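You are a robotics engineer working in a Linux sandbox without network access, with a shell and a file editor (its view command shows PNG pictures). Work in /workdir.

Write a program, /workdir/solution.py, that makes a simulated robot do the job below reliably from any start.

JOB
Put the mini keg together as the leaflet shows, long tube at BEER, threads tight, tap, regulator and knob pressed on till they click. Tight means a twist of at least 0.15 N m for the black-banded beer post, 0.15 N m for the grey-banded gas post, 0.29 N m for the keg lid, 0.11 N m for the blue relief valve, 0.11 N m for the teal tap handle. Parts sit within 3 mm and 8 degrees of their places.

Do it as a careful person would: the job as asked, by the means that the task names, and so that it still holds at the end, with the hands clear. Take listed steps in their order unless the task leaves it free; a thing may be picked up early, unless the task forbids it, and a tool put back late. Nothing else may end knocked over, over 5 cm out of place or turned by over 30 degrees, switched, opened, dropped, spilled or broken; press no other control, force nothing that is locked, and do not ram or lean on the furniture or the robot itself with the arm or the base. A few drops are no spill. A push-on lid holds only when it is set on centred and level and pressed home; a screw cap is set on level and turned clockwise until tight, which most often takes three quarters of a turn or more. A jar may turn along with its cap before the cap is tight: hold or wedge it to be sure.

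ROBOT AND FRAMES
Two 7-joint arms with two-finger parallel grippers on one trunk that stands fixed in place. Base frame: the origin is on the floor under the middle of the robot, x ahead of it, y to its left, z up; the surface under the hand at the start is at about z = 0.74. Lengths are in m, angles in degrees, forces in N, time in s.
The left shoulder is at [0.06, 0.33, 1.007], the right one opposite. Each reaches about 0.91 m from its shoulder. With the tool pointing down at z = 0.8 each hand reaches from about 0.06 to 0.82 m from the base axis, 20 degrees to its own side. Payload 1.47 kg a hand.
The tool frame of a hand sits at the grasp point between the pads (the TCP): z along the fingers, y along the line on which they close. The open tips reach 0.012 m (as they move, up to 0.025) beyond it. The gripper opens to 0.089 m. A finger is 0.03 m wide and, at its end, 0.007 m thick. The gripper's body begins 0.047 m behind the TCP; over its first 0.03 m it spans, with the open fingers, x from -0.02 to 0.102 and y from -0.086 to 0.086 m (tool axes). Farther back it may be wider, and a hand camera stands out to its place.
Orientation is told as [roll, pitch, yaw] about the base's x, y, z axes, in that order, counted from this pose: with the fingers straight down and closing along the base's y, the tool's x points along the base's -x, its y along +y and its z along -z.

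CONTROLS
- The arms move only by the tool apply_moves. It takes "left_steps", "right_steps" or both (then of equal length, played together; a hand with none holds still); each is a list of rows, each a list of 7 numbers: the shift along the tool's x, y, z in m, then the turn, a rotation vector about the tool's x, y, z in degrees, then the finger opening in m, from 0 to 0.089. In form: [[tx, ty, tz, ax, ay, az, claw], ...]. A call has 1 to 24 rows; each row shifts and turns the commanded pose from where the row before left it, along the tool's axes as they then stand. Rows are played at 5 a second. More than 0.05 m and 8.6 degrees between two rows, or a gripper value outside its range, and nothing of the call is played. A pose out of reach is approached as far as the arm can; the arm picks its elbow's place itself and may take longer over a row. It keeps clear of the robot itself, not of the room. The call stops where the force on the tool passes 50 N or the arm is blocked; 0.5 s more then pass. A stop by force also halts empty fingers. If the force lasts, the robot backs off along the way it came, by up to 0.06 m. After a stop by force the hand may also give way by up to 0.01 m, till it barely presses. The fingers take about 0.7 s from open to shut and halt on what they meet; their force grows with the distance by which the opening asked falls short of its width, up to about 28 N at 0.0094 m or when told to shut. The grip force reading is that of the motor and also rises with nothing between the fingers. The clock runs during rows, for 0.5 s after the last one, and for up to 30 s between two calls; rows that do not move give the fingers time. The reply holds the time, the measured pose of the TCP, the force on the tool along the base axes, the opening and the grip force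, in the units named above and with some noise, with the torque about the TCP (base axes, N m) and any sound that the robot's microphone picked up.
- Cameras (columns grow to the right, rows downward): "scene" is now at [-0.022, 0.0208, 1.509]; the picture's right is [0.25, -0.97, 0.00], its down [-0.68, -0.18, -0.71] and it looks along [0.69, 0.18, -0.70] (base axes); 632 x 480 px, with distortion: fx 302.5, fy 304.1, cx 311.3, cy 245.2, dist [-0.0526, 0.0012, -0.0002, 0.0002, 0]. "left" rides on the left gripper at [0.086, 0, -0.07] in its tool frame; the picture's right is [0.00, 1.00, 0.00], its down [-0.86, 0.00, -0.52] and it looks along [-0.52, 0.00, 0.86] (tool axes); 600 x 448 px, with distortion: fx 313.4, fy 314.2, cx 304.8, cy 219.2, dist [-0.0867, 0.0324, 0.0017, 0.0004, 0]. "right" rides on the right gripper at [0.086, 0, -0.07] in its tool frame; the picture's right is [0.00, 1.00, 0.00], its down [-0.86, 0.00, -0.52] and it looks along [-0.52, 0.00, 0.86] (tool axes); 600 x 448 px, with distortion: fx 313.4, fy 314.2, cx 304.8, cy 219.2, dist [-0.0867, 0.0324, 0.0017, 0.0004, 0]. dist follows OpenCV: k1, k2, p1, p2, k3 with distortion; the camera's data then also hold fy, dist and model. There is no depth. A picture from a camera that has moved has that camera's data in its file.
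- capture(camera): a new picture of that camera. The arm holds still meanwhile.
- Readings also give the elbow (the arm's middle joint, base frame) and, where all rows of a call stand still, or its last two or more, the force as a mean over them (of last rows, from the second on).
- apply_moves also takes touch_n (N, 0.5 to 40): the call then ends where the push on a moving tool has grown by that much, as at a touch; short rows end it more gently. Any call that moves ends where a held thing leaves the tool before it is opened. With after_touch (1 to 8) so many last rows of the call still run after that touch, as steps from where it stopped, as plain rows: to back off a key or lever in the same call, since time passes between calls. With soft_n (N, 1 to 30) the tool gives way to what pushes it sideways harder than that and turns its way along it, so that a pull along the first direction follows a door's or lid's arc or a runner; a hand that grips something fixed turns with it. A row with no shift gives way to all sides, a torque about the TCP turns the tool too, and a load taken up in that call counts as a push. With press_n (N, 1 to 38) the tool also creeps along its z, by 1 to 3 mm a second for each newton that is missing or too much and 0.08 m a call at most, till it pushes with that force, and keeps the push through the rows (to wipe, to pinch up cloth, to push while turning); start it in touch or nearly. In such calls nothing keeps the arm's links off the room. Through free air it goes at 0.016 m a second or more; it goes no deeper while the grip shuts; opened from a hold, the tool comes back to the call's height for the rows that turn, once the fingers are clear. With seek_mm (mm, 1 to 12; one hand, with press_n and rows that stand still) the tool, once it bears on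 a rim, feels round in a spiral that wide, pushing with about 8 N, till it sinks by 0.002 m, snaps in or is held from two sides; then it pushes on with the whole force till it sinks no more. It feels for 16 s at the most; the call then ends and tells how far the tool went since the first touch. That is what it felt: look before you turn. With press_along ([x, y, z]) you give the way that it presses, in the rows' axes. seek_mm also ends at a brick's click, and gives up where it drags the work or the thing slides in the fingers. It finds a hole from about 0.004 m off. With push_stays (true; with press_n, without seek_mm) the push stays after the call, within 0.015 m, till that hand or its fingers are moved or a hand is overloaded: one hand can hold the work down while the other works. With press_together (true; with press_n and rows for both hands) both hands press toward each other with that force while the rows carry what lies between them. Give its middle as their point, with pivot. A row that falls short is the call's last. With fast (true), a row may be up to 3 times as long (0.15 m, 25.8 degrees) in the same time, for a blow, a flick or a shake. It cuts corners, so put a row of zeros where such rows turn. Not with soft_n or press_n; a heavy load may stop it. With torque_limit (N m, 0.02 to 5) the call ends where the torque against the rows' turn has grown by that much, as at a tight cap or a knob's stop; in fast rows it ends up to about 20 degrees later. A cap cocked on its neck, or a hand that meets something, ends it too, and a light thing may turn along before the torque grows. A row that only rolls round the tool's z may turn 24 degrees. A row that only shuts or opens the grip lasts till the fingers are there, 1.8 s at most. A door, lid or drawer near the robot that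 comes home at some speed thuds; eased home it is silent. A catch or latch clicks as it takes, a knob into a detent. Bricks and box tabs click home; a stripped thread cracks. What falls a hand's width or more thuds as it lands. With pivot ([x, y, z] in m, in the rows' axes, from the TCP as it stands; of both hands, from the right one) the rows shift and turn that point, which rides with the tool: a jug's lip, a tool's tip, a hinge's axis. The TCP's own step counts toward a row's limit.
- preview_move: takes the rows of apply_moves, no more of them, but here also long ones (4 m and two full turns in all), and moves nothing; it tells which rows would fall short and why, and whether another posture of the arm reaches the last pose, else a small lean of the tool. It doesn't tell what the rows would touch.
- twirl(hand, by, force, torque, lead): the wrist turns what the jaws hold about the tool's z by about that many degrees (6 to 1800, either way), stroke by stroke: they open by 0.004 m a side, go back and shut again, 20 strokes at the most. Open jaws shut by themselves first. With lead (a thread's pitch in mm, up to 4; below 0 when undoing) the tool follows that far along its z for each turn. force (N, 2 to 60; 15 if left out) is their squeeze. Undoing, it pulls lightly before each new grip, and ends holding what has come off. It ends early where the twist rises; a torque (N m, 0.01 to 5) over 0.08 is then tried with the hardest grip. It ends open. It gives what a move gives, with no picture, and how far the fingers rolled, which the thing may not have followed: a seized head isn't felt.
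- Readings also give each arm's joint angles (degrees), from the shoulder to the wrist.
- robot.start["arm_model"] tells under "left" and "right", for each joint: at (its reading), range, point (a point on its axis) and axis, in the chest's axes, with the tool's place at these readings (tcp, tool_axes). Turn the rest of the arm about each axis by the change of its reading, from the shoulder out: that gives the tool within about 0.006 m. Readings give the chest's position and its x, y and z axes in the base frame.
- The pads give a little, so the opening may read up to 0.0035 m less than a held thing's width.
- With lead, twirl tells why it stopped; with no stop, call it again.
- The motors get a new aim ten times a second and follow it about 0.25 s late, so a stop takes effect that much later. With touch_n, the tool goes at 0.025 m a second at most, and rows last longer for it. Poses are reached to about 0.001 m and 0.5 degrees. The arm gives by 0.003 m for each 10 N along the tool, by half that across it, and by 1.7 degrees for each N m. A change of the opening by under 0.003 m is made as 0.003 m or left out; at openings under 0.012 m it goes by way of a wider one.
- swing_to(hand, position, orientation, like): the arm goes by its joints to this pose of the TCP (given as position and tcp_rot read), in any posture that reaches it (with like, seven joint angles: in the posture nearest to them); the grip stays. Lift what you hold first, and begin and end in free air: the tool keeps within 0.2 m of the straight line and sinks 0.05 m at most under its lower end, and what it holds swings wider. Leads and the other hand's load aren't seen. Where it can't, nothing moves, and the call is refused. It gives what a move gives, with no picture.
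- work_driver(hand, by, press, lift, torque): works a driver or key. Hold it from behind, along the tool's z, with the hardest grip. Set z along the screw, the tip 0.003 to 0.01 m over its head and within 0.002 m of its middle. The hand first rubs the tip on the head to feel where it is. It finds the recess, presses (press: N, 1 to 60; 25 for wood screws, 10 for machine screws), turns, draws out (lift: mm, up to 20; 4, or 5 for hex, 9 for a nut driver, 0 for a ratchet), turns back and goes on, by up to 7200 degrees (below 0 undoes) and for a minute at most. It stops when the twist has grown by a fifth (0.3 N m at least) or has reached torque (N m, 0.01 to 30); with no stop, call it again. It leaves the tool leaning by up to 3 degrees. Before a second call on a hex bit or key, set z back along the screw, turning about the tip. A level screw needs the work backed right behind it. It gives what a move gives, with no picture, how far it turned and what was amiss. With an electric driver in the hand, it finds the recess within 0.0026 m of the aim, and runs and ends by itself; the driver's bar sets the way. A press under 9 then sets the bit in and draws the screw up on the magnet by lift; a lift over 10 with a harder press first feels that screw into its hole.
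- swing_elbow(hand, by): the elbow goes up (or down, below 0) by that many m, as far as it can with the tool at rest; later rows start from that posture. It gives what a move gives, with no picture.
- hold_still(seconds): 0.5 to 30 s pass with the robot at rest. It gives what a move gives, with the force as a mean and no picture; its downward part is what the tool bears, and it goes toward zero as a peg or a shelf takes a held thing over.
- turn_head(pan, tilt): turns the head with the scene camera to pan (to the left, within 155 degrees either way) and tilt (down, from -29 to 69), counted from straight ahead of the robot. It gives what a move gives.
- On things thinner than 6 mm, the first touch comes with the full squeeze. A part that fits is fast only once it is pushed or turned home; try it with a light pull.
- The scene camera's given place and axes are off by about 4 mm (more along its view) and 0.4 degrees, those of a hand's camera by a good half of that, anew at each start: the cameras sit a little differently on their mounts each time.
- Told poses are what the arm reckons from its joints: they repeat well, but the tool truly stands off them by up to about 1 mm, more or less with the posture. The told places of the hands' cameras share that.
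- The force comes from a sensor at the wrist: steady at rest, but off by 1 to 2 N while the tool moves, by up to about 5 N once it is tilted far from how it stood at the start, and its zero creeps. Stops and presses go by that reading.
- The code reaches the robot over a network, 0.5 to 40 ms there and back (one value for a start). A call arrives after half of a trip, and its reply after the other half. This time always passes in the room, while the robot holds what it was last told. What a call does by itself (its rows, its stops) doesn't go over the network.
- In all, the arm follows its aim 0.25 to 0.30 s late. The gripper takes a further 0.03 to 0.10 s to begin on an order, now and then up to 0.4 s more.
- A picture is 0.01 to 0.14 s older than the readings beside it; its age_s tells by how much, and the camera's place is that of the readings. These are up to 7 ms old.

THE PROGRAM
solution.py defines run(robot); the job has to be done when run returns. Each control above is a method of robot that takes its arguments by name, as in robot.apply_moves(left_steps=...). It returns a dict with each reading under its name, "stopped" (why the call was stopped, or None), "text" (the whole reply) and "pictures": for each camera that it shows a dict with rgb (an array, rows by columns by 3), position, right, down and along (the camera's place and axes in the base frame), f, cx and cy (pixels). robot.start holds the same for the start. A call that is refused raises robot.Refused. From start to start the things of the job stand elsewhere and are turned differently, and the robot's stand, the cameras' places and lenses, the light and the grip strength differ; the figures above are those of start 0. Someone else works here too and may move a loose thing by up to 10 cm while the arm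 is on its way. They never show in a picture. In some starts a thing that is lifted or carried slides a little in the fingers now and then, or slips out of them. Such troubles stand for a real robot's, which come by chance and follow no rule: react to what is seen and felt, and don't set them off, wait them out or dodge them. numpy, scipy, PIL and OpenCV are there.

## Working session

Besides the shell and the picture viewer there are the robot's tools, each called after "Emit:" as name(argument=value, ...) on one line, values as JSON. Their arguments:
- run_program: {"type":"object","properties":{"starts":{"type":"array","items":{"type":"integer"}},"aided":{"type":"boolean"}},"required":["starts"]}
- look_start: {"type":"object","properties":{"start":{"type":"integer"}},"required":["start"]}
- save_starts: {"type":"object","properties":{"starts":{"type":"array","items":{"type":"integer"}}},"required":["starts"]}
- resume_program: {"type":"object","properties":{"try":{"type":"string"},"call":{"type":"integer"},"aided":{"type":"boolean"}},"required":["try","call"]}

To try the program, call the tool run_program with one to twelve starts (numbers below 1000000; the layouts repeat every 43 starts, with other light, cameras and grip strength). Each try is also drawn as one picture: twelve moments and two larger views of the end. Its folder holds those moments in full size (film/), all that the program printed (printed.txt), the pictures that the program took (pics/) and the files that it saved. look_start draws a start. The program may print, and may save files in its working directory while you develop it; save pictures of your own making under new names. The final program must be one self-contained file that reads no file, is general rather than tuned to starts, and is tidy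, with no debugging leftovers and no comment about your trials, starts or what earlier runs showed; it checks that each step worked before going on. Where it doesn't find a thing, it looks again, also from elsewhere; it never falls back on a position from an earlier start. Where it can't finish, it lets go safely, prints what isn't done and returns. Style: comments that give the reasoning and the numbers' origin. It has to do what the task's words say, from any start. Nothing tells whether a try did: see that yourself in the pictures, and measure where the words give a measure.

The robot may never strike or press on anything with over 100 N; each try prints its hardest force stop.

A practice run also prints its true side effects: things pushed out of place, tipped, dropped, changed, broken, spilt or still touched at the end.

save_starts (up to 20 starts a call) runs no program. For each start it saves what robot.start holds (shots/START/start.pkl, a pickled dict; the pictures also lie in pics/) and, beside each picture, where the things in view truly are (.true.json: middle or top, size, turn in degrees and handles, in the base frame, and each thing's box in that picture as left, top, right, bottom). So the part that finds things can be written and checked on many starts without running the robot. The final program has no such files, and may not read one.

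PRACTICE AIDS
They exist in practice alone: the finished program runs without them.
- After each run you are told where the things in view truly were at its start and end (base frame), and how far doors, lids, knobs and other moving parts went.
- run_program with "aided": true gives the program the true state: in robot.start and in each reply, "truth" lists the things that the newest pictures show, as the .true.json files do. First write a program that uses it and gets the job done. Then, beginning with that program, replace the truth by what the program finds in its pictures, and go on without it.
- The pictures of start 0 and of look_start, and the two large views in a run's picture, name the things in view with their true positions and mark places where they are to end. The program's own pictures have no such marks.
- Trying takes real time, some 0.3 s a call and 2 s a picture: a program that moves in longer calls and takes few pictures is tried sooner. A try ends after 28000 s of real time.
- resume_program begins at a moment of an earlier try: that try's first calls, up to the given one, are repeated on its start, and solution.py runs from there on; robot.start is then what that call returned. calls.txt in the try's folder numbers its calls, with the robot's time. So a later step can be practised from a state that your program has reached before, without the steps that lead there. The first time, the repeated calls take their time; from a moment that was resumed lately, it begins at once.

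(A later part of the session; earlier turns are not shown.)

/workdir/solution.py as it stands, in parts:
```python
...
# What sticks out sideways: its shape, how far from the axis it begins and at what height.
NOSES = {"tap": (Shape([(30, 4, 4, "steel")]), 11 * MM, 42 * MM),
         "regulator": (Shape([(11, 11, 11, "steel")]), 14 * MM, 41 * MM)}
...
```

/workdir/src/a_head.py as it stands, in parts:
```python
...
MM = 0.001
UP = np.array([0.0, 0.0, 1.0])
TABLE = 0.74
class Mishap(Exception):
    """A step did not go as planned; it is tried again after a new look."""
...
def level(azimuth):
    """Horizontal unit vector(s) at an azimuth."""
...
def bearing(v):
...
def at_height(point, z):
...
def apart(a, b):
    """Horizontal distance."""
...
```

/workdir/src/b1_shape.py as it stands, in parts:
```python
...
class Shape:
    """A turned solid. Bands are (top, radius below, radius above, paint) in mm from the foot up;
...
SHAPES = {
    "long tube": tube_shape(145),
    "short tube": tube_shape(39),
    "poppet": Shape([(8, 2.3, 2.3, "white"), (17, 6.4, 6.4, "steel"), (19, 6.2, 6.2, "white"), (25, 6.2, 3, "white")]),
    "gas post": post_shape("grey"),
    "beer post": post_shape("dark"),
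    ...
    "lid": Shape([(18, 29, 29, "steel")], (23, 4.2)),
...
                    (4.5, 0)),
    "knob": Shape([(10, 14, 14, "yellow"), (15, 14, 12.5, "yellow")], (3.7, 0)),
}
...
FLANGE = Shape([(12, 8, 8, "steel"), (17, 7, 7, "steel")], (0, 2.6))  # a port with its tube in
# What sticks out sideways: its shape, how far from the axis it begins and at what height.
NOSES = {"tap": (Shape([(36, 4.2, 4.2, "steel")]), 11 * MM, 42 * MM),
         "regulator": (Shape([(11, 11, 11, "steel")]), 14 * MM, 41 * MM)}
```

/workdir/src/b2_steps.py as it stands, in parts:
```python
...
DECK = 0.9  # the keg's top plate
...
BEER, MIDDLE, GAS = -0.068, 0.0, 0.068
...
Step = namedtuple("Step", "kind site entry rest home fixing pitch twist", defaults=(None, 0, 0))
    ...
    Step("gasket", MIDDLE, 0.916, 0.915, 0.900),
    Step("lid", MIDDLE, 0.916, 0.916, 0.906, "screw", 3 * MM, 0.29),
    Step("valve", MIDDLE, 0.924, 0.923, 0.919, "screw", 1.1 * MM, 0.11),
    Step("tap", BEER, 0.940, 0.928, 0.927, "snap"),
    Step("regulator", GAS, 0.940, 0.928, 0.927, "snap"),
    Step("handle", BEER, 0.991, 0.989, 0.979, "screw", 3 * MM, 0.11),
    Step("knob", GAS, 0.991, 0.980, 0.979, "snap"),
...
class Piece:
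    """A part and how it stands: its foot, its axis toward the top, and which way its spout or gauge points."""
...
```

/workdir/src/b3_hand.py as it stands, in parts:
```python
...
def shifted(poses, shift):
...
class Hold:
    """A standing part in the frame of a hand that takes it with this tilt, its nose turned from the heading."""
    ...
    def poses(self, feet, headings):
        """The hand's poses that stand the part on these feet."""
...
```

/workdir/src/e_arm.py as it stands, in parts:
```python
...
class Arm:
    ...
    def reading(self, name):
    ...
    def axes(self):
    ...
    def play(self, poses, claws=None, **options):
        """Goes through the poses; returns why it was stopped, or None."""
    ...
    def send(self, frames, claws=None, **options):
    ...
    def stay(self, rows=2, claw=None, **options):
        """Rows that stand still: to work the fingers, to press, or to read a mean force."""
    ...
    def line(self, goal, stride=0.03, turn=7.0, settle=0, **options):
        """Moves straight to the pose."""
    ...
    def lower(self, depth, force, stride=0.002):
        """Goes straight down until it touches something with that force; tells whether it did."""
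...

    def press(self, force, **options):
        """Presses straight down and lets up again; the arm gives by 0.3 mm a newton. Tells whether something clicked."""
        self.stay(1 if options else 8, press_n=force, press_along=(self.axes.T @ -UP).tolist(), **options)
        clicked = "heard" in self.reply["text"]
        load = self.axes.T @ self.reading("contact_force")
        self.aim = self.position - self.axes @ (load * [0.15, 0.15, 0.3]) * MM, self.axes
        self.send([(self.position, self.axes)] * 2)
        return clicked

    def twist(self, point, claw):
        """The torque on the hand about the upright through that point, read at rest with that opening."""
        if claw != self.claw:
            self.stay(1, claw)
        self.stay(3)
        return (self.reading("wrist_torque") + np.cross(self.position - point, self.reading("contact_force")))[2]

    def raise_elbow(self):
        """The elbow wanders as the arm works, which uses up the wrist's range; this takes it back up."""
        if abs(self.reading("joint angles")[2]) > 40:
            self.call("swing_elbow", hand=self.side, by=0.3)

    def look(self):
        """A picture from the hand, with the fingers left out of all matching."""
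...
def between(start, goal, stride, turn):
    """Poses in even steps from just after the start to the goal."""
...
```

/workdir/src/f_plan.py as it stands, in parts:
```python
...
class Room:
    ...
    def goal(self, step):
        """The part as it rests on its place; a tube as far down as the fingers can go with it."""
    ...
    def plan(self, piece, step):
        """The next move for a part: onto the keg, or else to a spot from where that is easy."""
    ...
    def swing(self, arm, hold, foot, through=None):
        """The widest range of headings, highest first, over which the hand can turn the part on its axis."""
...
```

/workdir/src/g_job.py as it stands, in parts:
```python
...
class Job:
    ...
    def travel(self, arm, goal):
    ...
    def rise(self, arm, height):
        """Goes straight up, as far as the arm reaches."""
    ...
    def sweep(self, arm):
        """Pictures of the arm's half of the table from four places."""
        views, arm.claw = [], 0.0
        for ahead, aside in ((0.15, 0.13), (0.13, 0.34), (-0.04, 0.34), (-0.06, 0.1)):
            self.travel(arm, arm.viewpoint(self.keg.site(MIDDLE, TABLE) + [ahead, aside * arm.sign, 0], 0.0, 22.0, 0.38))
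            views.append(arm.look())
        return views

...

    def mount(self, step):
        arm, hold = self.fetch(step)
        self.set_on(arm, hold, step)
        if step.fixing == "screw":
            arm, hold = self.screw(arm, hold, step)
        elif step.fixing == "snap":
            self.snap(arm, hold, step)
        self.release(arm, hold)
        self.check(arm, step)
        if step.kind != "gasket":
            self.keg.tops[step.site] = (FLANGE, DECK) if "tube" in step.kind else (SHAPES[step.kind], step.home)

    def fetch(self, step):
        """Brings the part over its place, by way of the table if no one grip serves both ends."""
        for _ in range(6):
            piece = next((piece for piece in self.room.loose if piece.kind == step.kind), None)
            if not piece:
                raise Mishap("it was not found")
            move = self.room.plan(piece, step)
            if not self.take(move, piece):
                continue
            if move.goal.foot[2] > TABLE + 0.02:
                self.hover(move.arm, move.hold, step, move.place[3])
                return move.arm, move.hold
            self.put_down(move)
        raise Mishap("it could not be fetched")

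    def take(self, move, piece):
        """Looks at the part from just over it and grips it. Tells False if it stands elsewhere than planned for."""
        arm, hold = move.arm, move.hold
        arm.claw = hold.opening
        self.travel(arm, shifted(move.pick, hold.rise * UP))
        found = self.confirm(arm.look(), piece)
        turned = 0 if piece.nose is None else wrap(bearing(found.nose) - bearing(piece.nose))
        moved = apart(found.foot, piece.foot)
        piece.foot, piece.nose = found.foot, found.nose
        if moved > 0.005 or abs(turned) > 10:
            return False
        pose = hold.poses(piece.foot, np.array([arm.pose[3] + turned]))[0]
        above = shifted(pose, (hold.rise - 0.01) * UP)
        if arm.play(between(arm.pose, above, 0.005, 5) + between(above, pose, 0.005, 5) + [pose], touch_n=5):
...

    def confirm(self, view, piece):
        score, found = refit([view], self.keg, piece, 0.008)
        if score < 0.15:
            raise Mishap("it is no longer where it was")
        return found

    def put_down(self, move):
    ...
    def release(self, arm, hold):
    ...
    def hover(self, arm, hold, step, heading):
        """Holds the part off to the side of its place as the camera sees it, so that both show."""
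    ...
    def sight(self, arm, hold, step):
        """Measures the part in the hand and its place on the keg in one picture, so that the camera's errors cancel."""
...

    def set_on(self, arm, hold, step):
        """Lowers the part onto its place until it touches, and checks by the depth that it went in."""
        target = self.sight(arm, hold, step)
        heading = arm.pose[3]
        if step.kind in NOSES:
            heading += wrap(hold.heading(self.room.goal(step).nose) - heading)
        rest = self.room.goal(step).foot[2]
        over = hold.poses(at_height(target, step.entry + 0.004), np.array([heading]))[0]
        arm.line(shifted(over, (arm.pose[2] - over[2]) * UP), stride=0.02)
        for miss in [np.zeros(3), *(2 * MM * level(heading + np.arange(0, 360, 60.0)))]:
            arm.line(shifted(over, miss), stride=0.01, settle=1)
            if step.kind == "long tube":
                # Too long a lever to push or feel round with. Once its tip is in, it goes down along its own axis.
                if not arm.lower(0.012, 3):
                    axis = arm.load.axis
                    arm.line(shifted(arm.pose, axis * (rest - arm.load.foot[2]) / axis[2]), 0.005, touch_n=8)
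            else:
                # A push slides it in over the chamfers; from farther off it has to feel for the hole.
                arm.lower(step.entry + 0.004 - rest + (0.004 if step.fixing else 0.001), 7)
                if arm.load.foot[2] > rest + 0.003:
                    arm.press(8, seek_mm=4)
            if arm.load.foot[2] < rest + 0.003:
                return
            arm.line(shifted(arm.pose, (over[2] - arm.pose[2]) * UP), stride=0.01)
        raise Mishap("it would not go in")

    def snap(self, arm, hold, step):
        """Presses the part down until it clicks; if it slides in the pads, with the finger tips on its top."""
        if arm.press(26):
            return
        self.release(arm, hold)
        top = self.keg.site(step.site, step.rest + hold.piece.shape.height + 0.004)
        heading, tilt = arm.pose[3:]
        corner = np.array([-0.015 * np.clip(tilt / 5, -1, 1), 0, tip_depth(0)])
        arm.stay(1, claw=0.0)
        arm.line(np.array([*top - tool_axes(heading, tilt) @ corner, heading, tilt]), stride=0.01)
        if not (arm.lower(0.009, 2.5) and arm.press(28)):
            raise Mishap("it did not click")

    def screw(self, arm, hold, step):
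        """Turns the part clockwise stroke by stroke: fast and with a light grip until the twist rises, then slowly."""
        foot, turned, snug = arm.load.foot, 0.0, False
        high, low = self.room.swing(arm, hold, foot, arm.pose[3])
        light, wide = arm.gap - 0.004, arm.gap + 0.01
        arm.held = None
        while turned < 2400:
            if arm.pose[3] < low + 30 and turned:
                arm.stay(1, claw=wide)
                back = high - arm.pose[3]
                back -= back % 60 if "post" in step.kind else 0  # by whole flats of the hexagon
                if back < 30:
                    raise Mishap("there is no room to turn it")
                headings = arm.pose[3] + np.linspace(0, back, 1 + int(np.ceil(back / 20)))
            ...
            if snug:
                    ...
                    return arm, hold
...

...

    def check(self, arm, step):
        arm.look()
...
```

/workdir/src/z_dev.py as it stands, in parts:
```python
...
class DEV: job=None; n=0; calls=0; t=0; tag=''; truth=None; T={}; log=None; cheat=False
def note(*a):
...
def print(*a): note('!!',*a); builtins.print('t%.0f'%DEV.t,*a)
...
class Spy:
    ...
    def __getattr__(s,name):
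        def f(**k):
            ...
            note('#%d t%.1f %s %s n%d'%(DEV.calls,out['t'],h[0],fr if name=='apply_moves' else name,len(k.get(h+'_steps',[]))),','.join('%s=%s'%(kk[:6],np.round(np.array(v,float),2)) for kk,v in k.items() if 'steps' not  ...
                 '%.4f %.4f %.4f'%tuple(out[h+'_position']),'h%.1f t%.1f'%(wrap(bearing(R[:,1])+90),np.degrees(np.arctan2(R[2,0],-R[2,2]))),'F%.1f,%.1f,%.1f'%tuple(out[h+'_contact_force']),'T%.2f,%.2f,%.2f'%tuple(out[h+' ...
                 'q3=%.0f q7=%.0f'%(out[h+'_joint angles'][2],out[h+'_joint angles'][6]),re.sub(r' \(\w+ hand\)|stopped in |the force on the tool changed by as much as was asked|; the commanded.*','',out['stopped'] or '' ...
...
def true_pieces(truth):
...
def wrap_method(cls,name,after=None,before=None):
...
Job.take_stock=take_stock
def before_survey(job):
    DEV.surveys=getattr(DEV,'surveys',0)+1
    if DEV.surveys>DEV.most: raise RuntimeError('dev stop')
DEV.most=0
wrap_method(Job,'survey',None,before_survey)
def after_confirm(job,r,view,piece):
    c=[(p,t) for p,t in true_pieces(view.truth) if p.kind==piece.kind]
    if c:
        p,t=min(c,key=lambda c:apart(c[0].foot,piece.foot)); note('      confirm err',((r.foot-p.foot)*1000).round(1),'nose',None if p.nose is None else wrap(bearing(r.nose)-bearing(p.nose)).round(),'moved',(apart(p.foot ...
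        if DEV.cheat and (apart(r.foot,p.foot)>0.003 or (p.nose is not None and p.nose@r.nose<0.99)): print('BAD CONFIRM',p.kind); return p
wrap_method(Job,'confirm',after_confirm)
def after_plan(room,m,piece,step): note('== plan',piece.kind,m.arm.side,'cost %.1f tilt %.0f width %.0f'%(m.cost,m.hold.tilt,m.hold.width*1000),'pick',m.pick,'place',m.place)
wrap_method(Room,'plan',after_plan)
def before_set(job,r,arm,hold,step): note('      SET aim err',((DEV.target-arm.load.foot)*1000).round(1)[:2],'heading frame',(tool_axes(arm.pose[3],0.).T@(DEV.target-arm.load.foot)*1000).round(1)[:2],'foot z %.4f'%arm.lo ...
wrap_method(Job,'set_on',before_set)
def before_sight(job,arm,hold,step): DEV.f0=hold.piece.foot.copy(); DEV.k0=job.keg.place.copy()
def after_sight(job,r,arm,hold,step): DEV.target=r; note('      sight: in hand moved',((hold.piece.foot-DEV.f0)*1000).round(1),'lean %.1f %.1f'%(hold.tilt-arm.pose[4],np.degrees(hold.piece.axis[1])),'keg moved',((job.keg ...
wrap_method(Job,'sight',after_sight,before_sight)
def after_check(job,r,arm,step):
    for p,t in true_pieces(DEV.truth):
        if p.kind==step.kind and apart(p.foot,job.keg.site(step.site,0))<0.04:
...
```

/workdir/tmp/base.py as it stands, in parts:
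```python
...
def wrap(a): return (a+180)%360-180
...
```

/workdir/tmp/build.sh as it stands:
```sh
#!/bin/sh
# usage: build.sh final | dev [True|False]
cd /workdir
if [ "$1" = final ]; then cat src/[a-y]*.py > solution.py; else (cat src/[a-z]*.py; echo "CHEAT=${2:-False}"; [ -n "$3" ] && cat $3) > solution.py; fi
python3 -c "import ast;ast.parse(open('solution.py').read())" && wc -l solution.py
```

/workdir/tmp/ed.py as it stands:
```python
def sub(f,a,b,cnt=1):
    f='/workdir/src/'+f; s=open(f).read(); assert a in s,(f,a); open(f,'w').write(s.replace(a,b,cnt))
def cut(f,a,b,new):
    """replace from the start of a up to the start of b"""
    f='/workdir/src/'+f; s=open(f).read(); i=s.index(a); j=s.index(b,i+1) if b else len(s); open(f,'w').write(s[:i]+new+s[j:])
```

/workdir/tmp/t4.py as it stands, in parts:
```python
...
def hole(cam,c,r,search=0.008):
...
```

View /workdir/tmp/a.png

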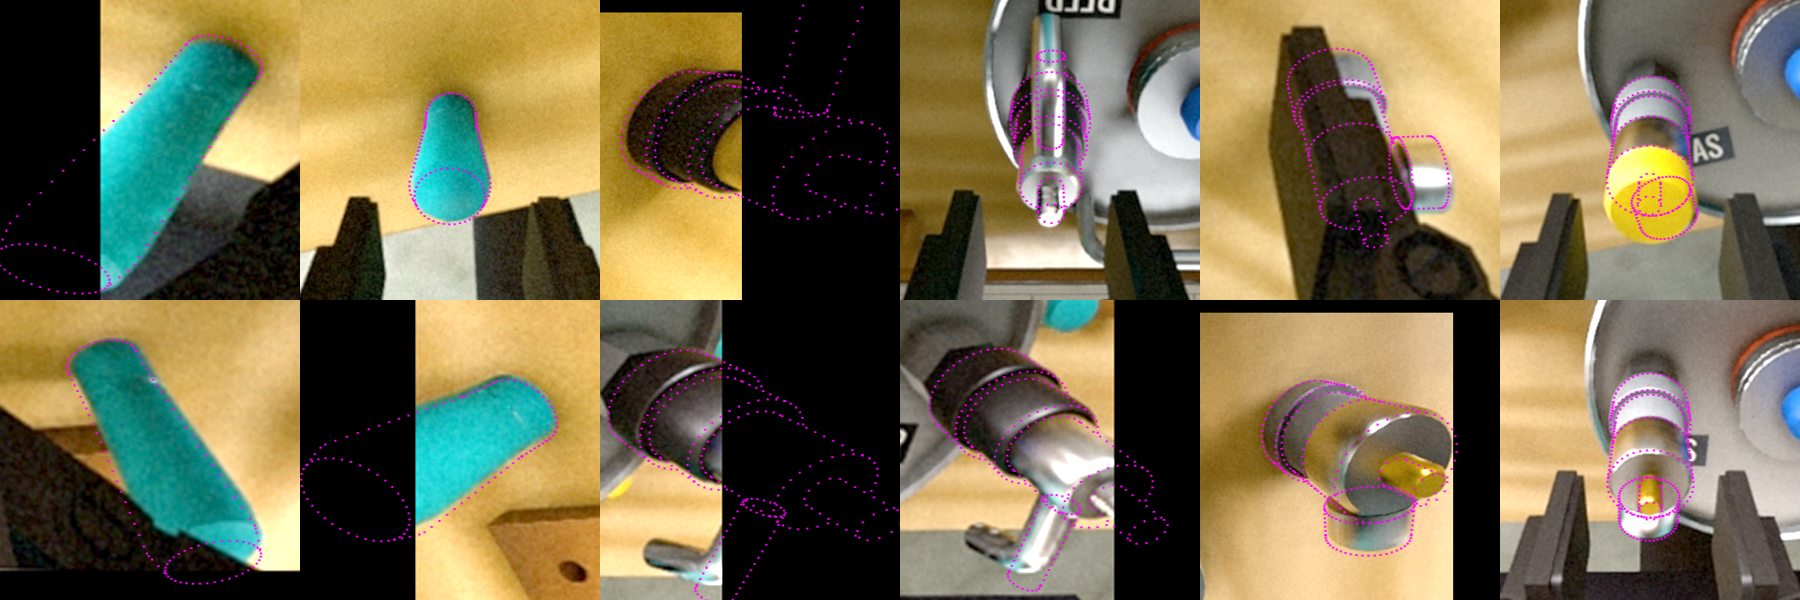

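```bash
cd /workdir; python3 - <<'E'
exec(open('tmp/ed.py').read())
cut('b1_shape.py','    "valve": Shape','    "knob"','''    "valve": Shape([(6, 3.5, 3.5, "yellow"), (18, 10.5, 10.5, "blue"), (21, 10.5, 8, "blue")]),
    "tap": Shape([(14, 15.8, 15.8, "dark"), (31, 13.5, 13.5, "dark"), (50.8, 10.5, 10.5, "steel"),
                  (52.5, 10.5, 8.7, "steel"), (64, 3.7, 3.7, "steel")], (10, 0)),
    "regulator": Shape([(14, 15.9, 15.9, "grey"), (31.4, 13.4, 13.4, "grey"), (50, 13.7, 13.7, "steel"),
                        (52.3, 13.7, 12.3, "steel"), (63.5, 4, 4, "yellow")], (10, 0)),
    "handle": Shape([(10, 10.5, 10.5, "teal"), (45, 10.5, 13, "teal"), (51.5, 13, 12.3, "teal"), (55, 12.3, 7.5, "teal")],
                    (4.5, 0)),
''')
sub('b1_shape.py','Shape([(30, 4, 4, "steel")])','Shape([(36, 4.2, 4.2, "steel")])')
E
python3 tmp/sel.py 023_start14 'sweep|first' 4 0.75
```

```text
(no output)
```

View /workdir/tmp/a.png

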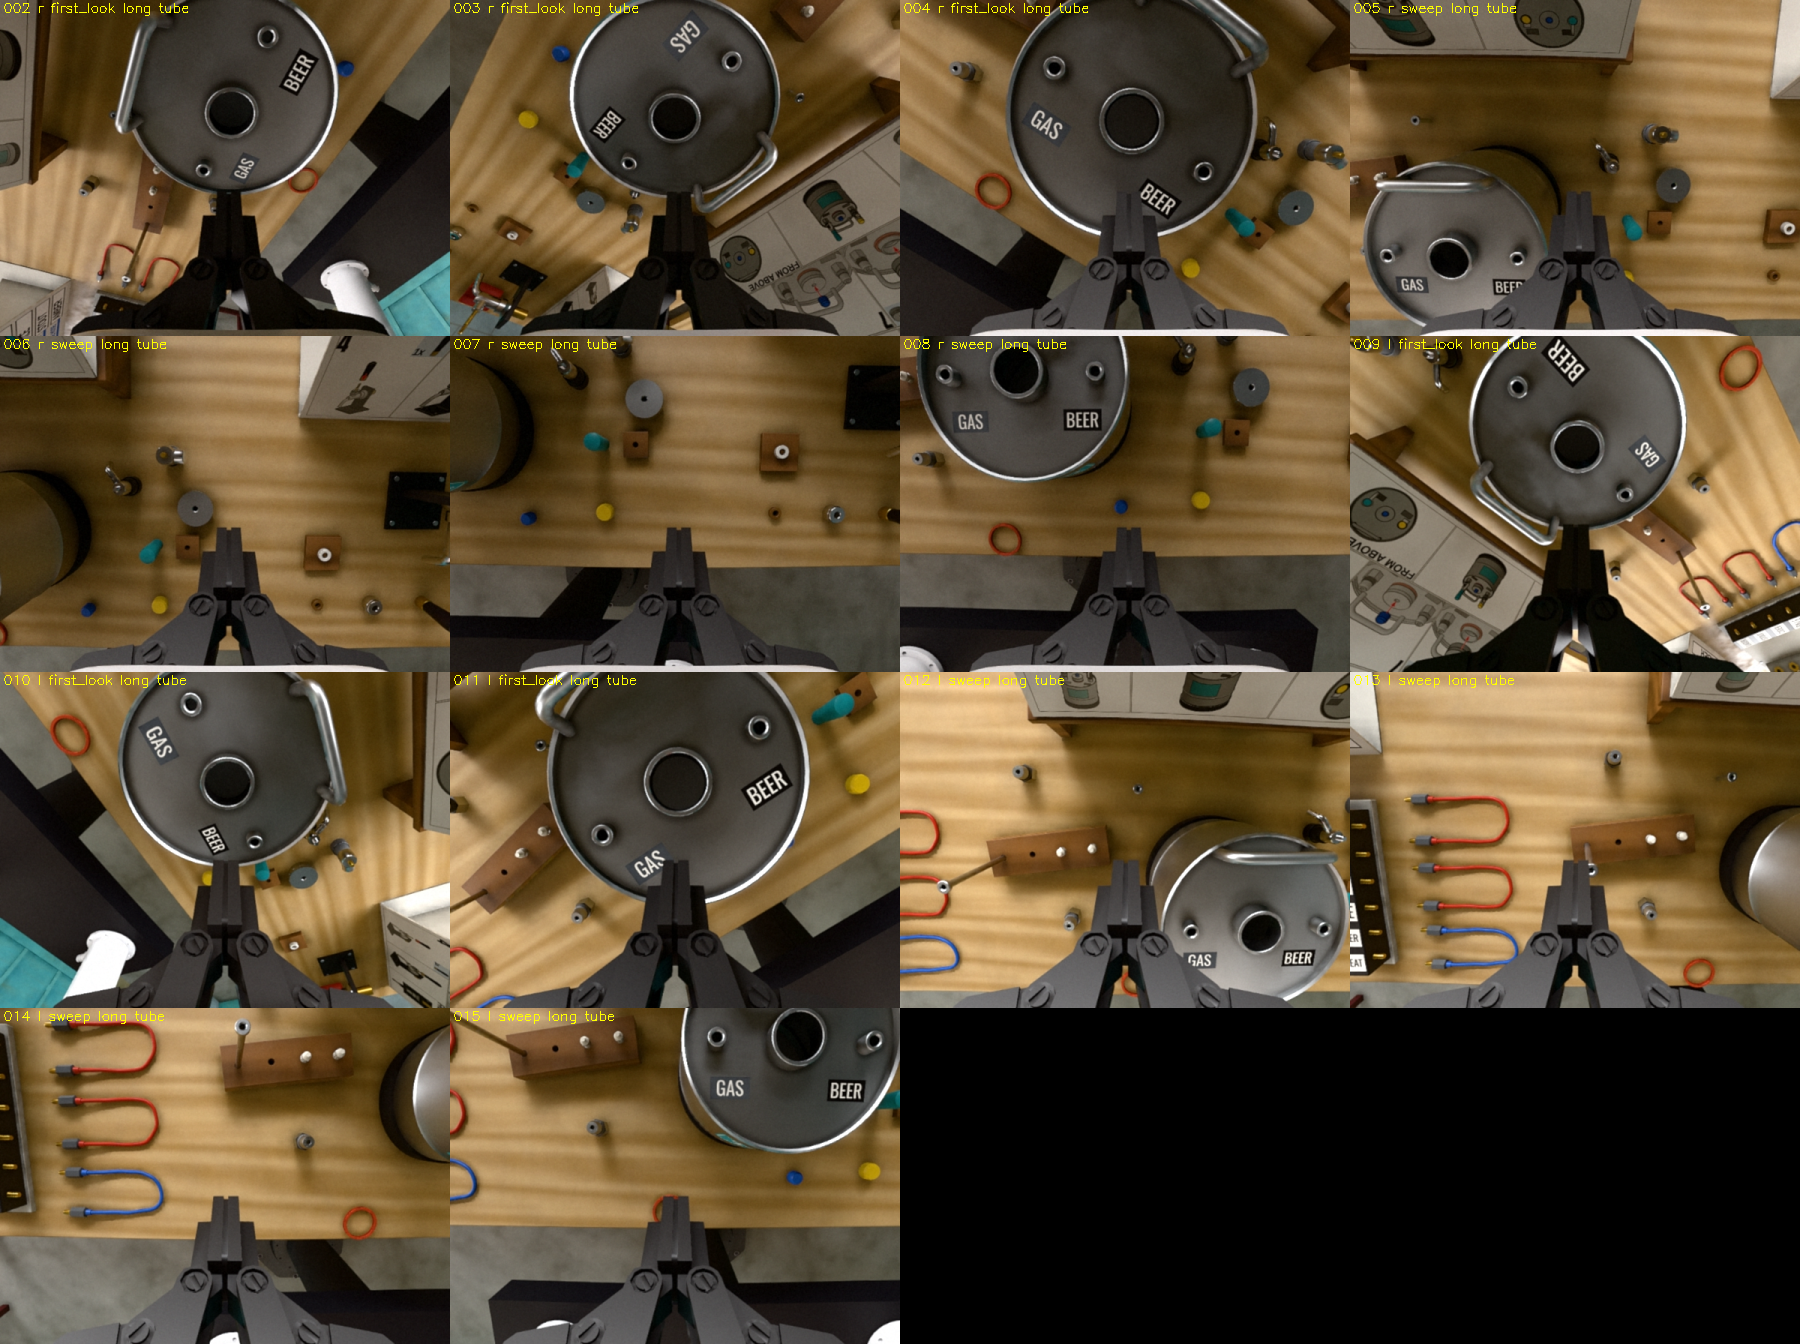

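```bash
cd /workdir; python3 - <<'E'
exec(open('tmp/ed.py').read())
sub('b2_steps.py','Step("lid", MIDDLE, 0.916, 0.916,','Step("lid", MIDDLE, 0.916, 0.913,')
sub('b2_steps.py','Step("valve", MIDDLE, 0.924, 0.923, 0.919,','Step("valve", MIDDLE, 0.924, 0.922, 0.918,')
sub('b2_steps.py','Step("handle", BEER, 0.991, 0.989,','Step("handle", BEER, 0.991, 0.9855,')
sub('g_job.py','(-0.04, 0.34), (-0.06, 0.1)','(-0.01, 0.34), (-0.04, 0.1)')
cut('e_arm.py','    def press(self','    def raise_elbow','''    def press(self, force, **options):
        """Presses straight down and lets up again. Tells whether something clicked."""
        self.stay(1 if options else 8, press_n=force, press_along=(self.axes.T @ -UP).tolist(), **options)
        clicked = "heard" in self.reply["text"]
        # The arm gives by 0.3 mm a newton along the tool and by half that across it, so the aim lies beyond the reading.
        load = self.axes.T @ self.reading("contact_force")
        self.aim = self.position - self.axes @ (load * [0.15, 0.15, 0.3]) * MM, self.axes
        self.send([(self.position, self.axes)] * 2)
        if self.reading("contact_force")[2] > 6:
            self.line(shifted(self.pose, self.reading("contact_force")[2] * 0.3 * MM * UP), settle=1)
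        return clicked

    def twist(self, point):
        """The torque on the hand about the upright through that point, against a clockwise turn."""
        return -(self.reading("wrist_torque") + np.cross(self.position - point, self.reading("contact_force")))[2]

''')
cut('g_job.py','    def mount(self','    def confirm','''    def mount(self, step):
        arm, hold, heading = self.fetch(step)
        self.seat(arm, hold, step, heading)
        if step.fixing == "screw":
            arm, hold = self.screw(arm, hold, step)
        elif step.fixing == "snap":
            self.snap(arm, hold, step)
        self.release(arm, hold)
        self.check(arm, step)
        if step.kind != "gasket":
            self.keg.tops[step.site] = (FLANGE, DECK) if "tube" in step.kind else (SHAPES[step.kind], step.home)

    def fetch(self, step):
        """Picks the part up, by way of the table if no one grip serves both ends."""
        for _ in range(6):
            piece = next((piece for piece in self.room.loose if piece.kind == step.kind), None)
            if not piece:
                raise Mishap("it was not found")
            move = self.room.plan(piece, step)
            if not self.approach(move.arm, move.hold, move.pick, piece):
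                continue
            self.take(move.arm, move.hold, piece)
            if move.goal.foot[2] > TABLE + 0.02:
                return move.arm, move.hold, move.place[3]
            self.put_down(move)
        raise Mishap("it could not be fetched")

    def approach(self, arm, hold, pose, piece):
        """Looks at the part from just over it and lowers the open fingers round it.
        Tells False instead if it stands elsewhere than planned for."""
        arm.claw = hold.opening
        self.travel(arm, shifted(pose, hold.rise * UP))
        found = self.confirm(arm.look(), piece)
        turned = 0 if piece.nose is None else wrap(bearing(found.nose) - bearing(piece.nose))
        moved = apart(found.foot, piece.foot)
        piece.foot, piece.nose = found.foot, found.nose
        if moved > 0.005 or abs(turned) > 10:
            return False
        pose = hold.poses(piece.foot, np.array([arm.pose[3] + turned]))[0]
        above = shifted(pose, (hold.rise - 0.01) * UP)
        if arm.play(between(arm.pose, above, 0.005, 5) + between(above, pose, 0.005, 5) + [pose], touch_n=5):
            raise Mishap("the fingers met something on the way down")
        return True

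    def take(self, arm, hold, piece):
        arm.stay(1, claw=0.0)
        if abs(arm.gap - hold.width) > 0.004:
            raise Mishap(f"the fingers shut to {arm.gap / MM:.0f} mm")
        # The pads have drawn it to their middle; along them it is where it was seen.
        taken = piece.moved(arm.axes.T, -arm.axes.T @ arm.position)
        taken.foot[1] = hold.piece.foot[1]
        arm.held = hold.piece = taken
        self.room.loose.remove(piece)
        self.rise(arm, 0.035)

''')
cut('g_job.py','    def set_on(self','    def snap','''    def seat(self, arm, hold, step, heading):
        """Sets the part on its place, and a threaded one into its thread. After a miss it looks anew, and
        from the third try on it aims round the place."""
        for attempt, miss in enumerate([np.zeros(3)] * 2 + list(2.5 * MM * level(np.array([0, 180, 90, 270.0]) + heading))):
            self.hover(arm, hold, step, heading)
            target = self.sight(arm, hold, step) + miss
            if self.set_on(arm, hold, step, target, attempt > 0):
                if step.fixing != "screw" or self.catch_thread(arm, hold, step):
                    return
            arm.stay(1, claw=0.0)
            self.rise(arm, step.entry + 0.006 - arm.load.foot[2])
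        raise Mishap("it would not go on")

    def set_on(self, arm, hold, step, target, wary):
        """Lowers the part until it touches, and tells by the depth whether it went in."""
        heading = arm.pose[3]
        if step.kind in NOSES:
            heading += wrap(hold.heading(self.room.goal(step).nose) - heading)
        rest = self.room.goal(step).foot[2]
        over = hold.poses(at_height(target, step.entry + 0.004), np.array([heading]))[0]
        beside = shifted(over, max(0, arm.pose[2] - over[2]) * UP)
        arm.play(between(arm.pose, beside, 0.02, 7) + between(beside, over, 0.01, 7) + [over])
        if step.kind == "long tube":
            # Too long a lever to push or feel round with. Once its tip is in, it goes down along its own axis.
            if not arm.lower(0.012, 3):
                axis = arm.load.axis
                arm.line(shifted(arm.pose, axis * (rest - arm.load.foot[2]) / axis[2]), 0.005, touch_n=8)
        else:
            # A push slides it in over the chamfers; from farther off it has to feel for the hole.
            arm.lower(step.entry + 0.004 - rest + (0.004 if step.fixing else 0.001), 7)
            if arm.load.foot[2] > rest + 0.003 or (wary and step.fixing == "screw"):
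                arm.press(8, seek_mm=4)
        return arm.load.foot[2] < rest + 0.003

''')
cut('g_job.py','    def screw(self','    def check','''    def catch_thread(self, arm, hold, step):
        """Gives the part its first stroke, and tells by a light pull whether the thread holds it."""
        foot = arm.load.foot
        _, low = self.room.swing(arm, hold, foot, arm.pose[3])
        arm.stay(1, claw=arm.gap - 0.005)
        self.stroke(arm, hold, step, foot, low, 0.07)
        down = arm.pose
        caught = arm.line(shifted(down, 0.005 * UP), 0.002, touch_n=4) is not None
        arm.line(down)
        return caught

    def regrip(self, arm, hold, step, foot):
        """Changes to the hand and the grip that turn the part best: upright, only the last joint has to move."""
        better, grip = self.room.turner(step.kind, foot, arm, hold)
        if grip is not hold:
            piece, (high, _) = Piece(step.kind, foot), self.room.swing(better, grip, foot)
            heading = high - (high - arm.pose[3]) % 60 if "post" in step.kind else high
            self.release(arm, hold)
            if not any(self.approach(better, grip, grip.poses(piece.foot, np.array([heading]))[0], piece) for _ in range(2)):
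                raise Mishap("it was not found again on the keg")
            foot[:] = piece.foot
        return better, grip

    def screw(self, arm, hold, step):
        """Turns the part clockwise stroke by stroke, fast and with a light grip until the twist rises."""
        foot, turned, width = arm.load.foot, 0.0, arm.gap
        arm.held = None
        arm, hold = self.regrip(arm, hold, step, foot)
        high, low = self.room.swing(arm, hold, foot, arm.pose[3])
        while turned < 2400:
            if arm.pose[3] < low + 40:
                back = high - arm.pose[3]
                back -= back % 60 if "post" in step.kind else 0  # by whole flats of the hexagon
                if back < 30:
                    raise Mishap("there is no room to turn it")
                arm.stay(1, claw=width + 0.01)
                headings = arm.pose[3] + np.linspace(0, back, 1 + int(np.ceil(back / 20)))
                arm.play(hold.poses(foot, np.append(headings[1:], [headings[-1]] * 2)), fast=True)
            arm.stay(1, claw=width - 0.004)
            start = arm.pose[3]
            if self.stroke(arm, hold, step, foot, low, 0.07) and arm.pose[3] > low + 25:
                if self.tighten(arm, hold, step, foot, low, width):
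                    return arm, hold
            turned += max(start - arm.pose[3], 10)
        raise Mishap("it does not get tight")

    def stroke(self, arm, hold, step, foot, low, limit, stride=None):
        """Turns down to that heading, following the thread. Tells whether the twist stopped it."""
        start, stride = arm.pose[3], stride or (23.5 if abs(hold.tilt) < 2 else 12)
        headings = np.linspace(start, low, 1 + max(1, int(np.ceil((start - low) / stride))))[1:]
        feet = foot - np.outer(np.minimum((start - headings) / 360 * step.pitch, max(0, foot[2] - step.home)), UP)
        stopped = arm.play(hold.poses(feet, headings), torque_limit=limit, fast=stride > 8.5)
        foot[2] -= min((start - arm.pose[3]) / 360 * step.pitch, max(0, foot[2] - step.home))
        return stopped is not None

    def tighten(self, arm, hold, step, foot, low, width):
        """Turns slowly with the hardest grip until the twist stops it. That stop lets the wind-up go, so the
        last degrees go one by one, with the twist read at rest. Tells whether it reached 1.3 times what is
        asked, or, where the pads slip before that, at least 1.1 times."""
        arm.stay(1, claw=width + 0.008)
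        slack, most = arm.twist(foot), 0.0
        arm.stay(1, claw=0.0)
        if not self.stroke(arm, hold, step, foot, max(low + 12, arm.pose[3] - 48), 1.4 * step.twist, 2.0):
            return False
        for _ in range(12):
            most = max(most, arm.twist(foot) - slack)
            if most > 1.3 * step.twist:
                return True
            arm.play(hold.poses(foot, np.array([arm.pose[3] - 1.0])))
        return most > 1.1 * step.twist

''')
s=open('src/f_plan.py').read()
s+='''
    def turner(self, kind, foot, arm, hold):
        """The arm and the hold that turn a part on the keg in the fewest strokes, the present ones if they are nearly as good."""
        def cost(pair):
            high, low = self.swing(*pair, foot)
            return 360 / max(high - low - 40, 1) + abs(pair[1].tilt) / 4 + 0.6 * (pair[1] is not hold) + 0.6 * (pair[0] is not arm)
        return min([(arm, hold)] + [(other, Hold(kind, tilt)) for other in self.arms for tilt in (0, 5, 10, 15)], key=cost)
'''
open('src/f_plan.py','w').write(s)
sub('z_dev.py',"if fr in('twist','press','stroke')","if fr in('tighten','press','stroke')")
sub('z_dev.py',"def before_set(job,r,arm,hold,step): note('      SET aim err'","def before_set(job,r,arm,hold,step,*a): note('      SET',r,'aim err'")
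cut('z_dev.py','def before_survey','def after_confirm','''def before_survey(job):
    DEV.surveys=getattr(DEV,'surveys',0)+1
    if DEV.surveys>DEV.most: raise RuntimeError('dev stop')
DEV.most=6
wrap_method(Job,'survey',None,before_survey)
wrap_method(Job,'catch_thread',lambda j,r,*a: note('      CAUGHT',r))
wrap_method(Job,'tighten',lambda j,r,arm,hold,step,foot,*a: note('      TIGHT',r,step.kind,'%.3f'%arm.twist(foot)))
_do=Job.do
def do(job,step):
    if DEV.cheat and getattr(DEV,'skip',None) and step.site in DEV.skip and step.kind in ('tap','regulator','handle','knob','valve'): return print('SKIP',step.kind)
    try: _do(job,step)
    except Skip:
        print('SKIP',step.kind)
        if step.kind in('gas post','beer post','lid','tap','regulator'): DEV.skip=getattr(DEV,'skip',[])+[step.site]
Job.do=do
class Skip(Exception): pass
def before_fetch(job,step):
    if DEV.cheat and not any(p.kind==step.kind for p in job.room.loose): raise Skip
wrap_method(Job,'fetch',None,before_fetch)
''')
sub('z_dev.py',"def after_confirm(job,r,view,piece):","""_confirm=Job.confirm
def confirm(job,view,piece):
    try: return _confirm(job,view,piece)
    except Mishap:
        c=[(p,t) for p,t in true_pieces(view.truth) if p.kind==piece.kind]
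        print('CONFIRM FAILED',piece.kind,piece.foot.round(3),[(p.foot.round(3),t['tilt']) for p,t in c])
        c=[p for p,t in c if t['tilt']<5 and apart(p.foot,piece.foot)<0.12]
        if DEV.cheat and c: return min(c,key=lambda p:apart(p.foot,piece.foot))
        raise
Job.confirm=confirm
def after_confirm(job,r,view,piece):""")
E
tmp/build.sh dev True; cat tmp/base.py | head -30; python3 tmp/t15.py 0 2
```

```text
1525 solution.py
import numpy as np, cv2, pickle
from scipy.spatial.transform import Rotation as Rot
np.set_printoptions(precision=4,suppress=True,linewidth=200)
R0 = np.diag([-1.0, 1.0, -1.0])
SH={'left':np.array([0.06,0.33,1.007]),'right':np.array([0.06,-0.33,1.007])}
def rot(rpy):
    return Rot.from_euler('xyz', rpy, degrees=True).as_matrix() @ R0
def axes(phi, tau):
    f,t=np.radians(phi),np.radians(tau)
    h=np.array([np.cos(f),np.sin(f),0]); up=np.array([0,0,1.])
    x=np.cos(t)*h+np.sin(t)*up; z=np.sin(t)*h-np.cos(t)*up
    return np.column_stack([x,np.cross(z,x),z])
def azim(h,p):
    return np.degrees(np.arctan2(p[1]-SH[h][1],p[0]-SH[h][0]))
def wrap(a): return (a+180)%360-180
def tipz(gap): return 0.012+np.sqrt(0.055**2-(gap/2-0.009)**2)-0.042
def stretch(h,p,R):
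    d=p-0.247*R[:,2]-SH[h]; dz=d@R[:,2]
    return np.hypot(np.linalg.norm(d-dz*R[:,2])-0.076,dz)
class Bot:
    def __init__(s, robot):
        s.r = robot; s.last = robot.start; s.n = 0; s.cmd={}; s.claw={}; s.log=[]
        for h in SH: s.sync(h); s.claw[h]=min(0.089,s.last[h+'_finger_gap'])
    def sync(s,h): s.cmd[h]=s.pose(h)
    def pose(s, h):
        return np.array(s.last[h + '_position'], float), rot(s.last[h + '_tcp_rot'])
    def ang(s,h):
        p,R=s.cmd[h]; phi=np.degrees(np.arctan2(R[0,1],-R[1,1])); tau=np.degrees(np.arctan2(R[2,0],-R[2,2]))
        g=azim(h,p)+s.last[h+'_joint angles'][6]*(1 if h=='left' else -1)
        return g+wrap(phi-g),tau
0 L0.44[ 0.235 -0.029  1.   ] [0.6 0.1] 3s 
1 L0.41[ 0.257 -0.004 -1.5  ] [0.6  0.05] 4s beer p:r55/6.6(320,320)[ 0.174 -0.031]
```

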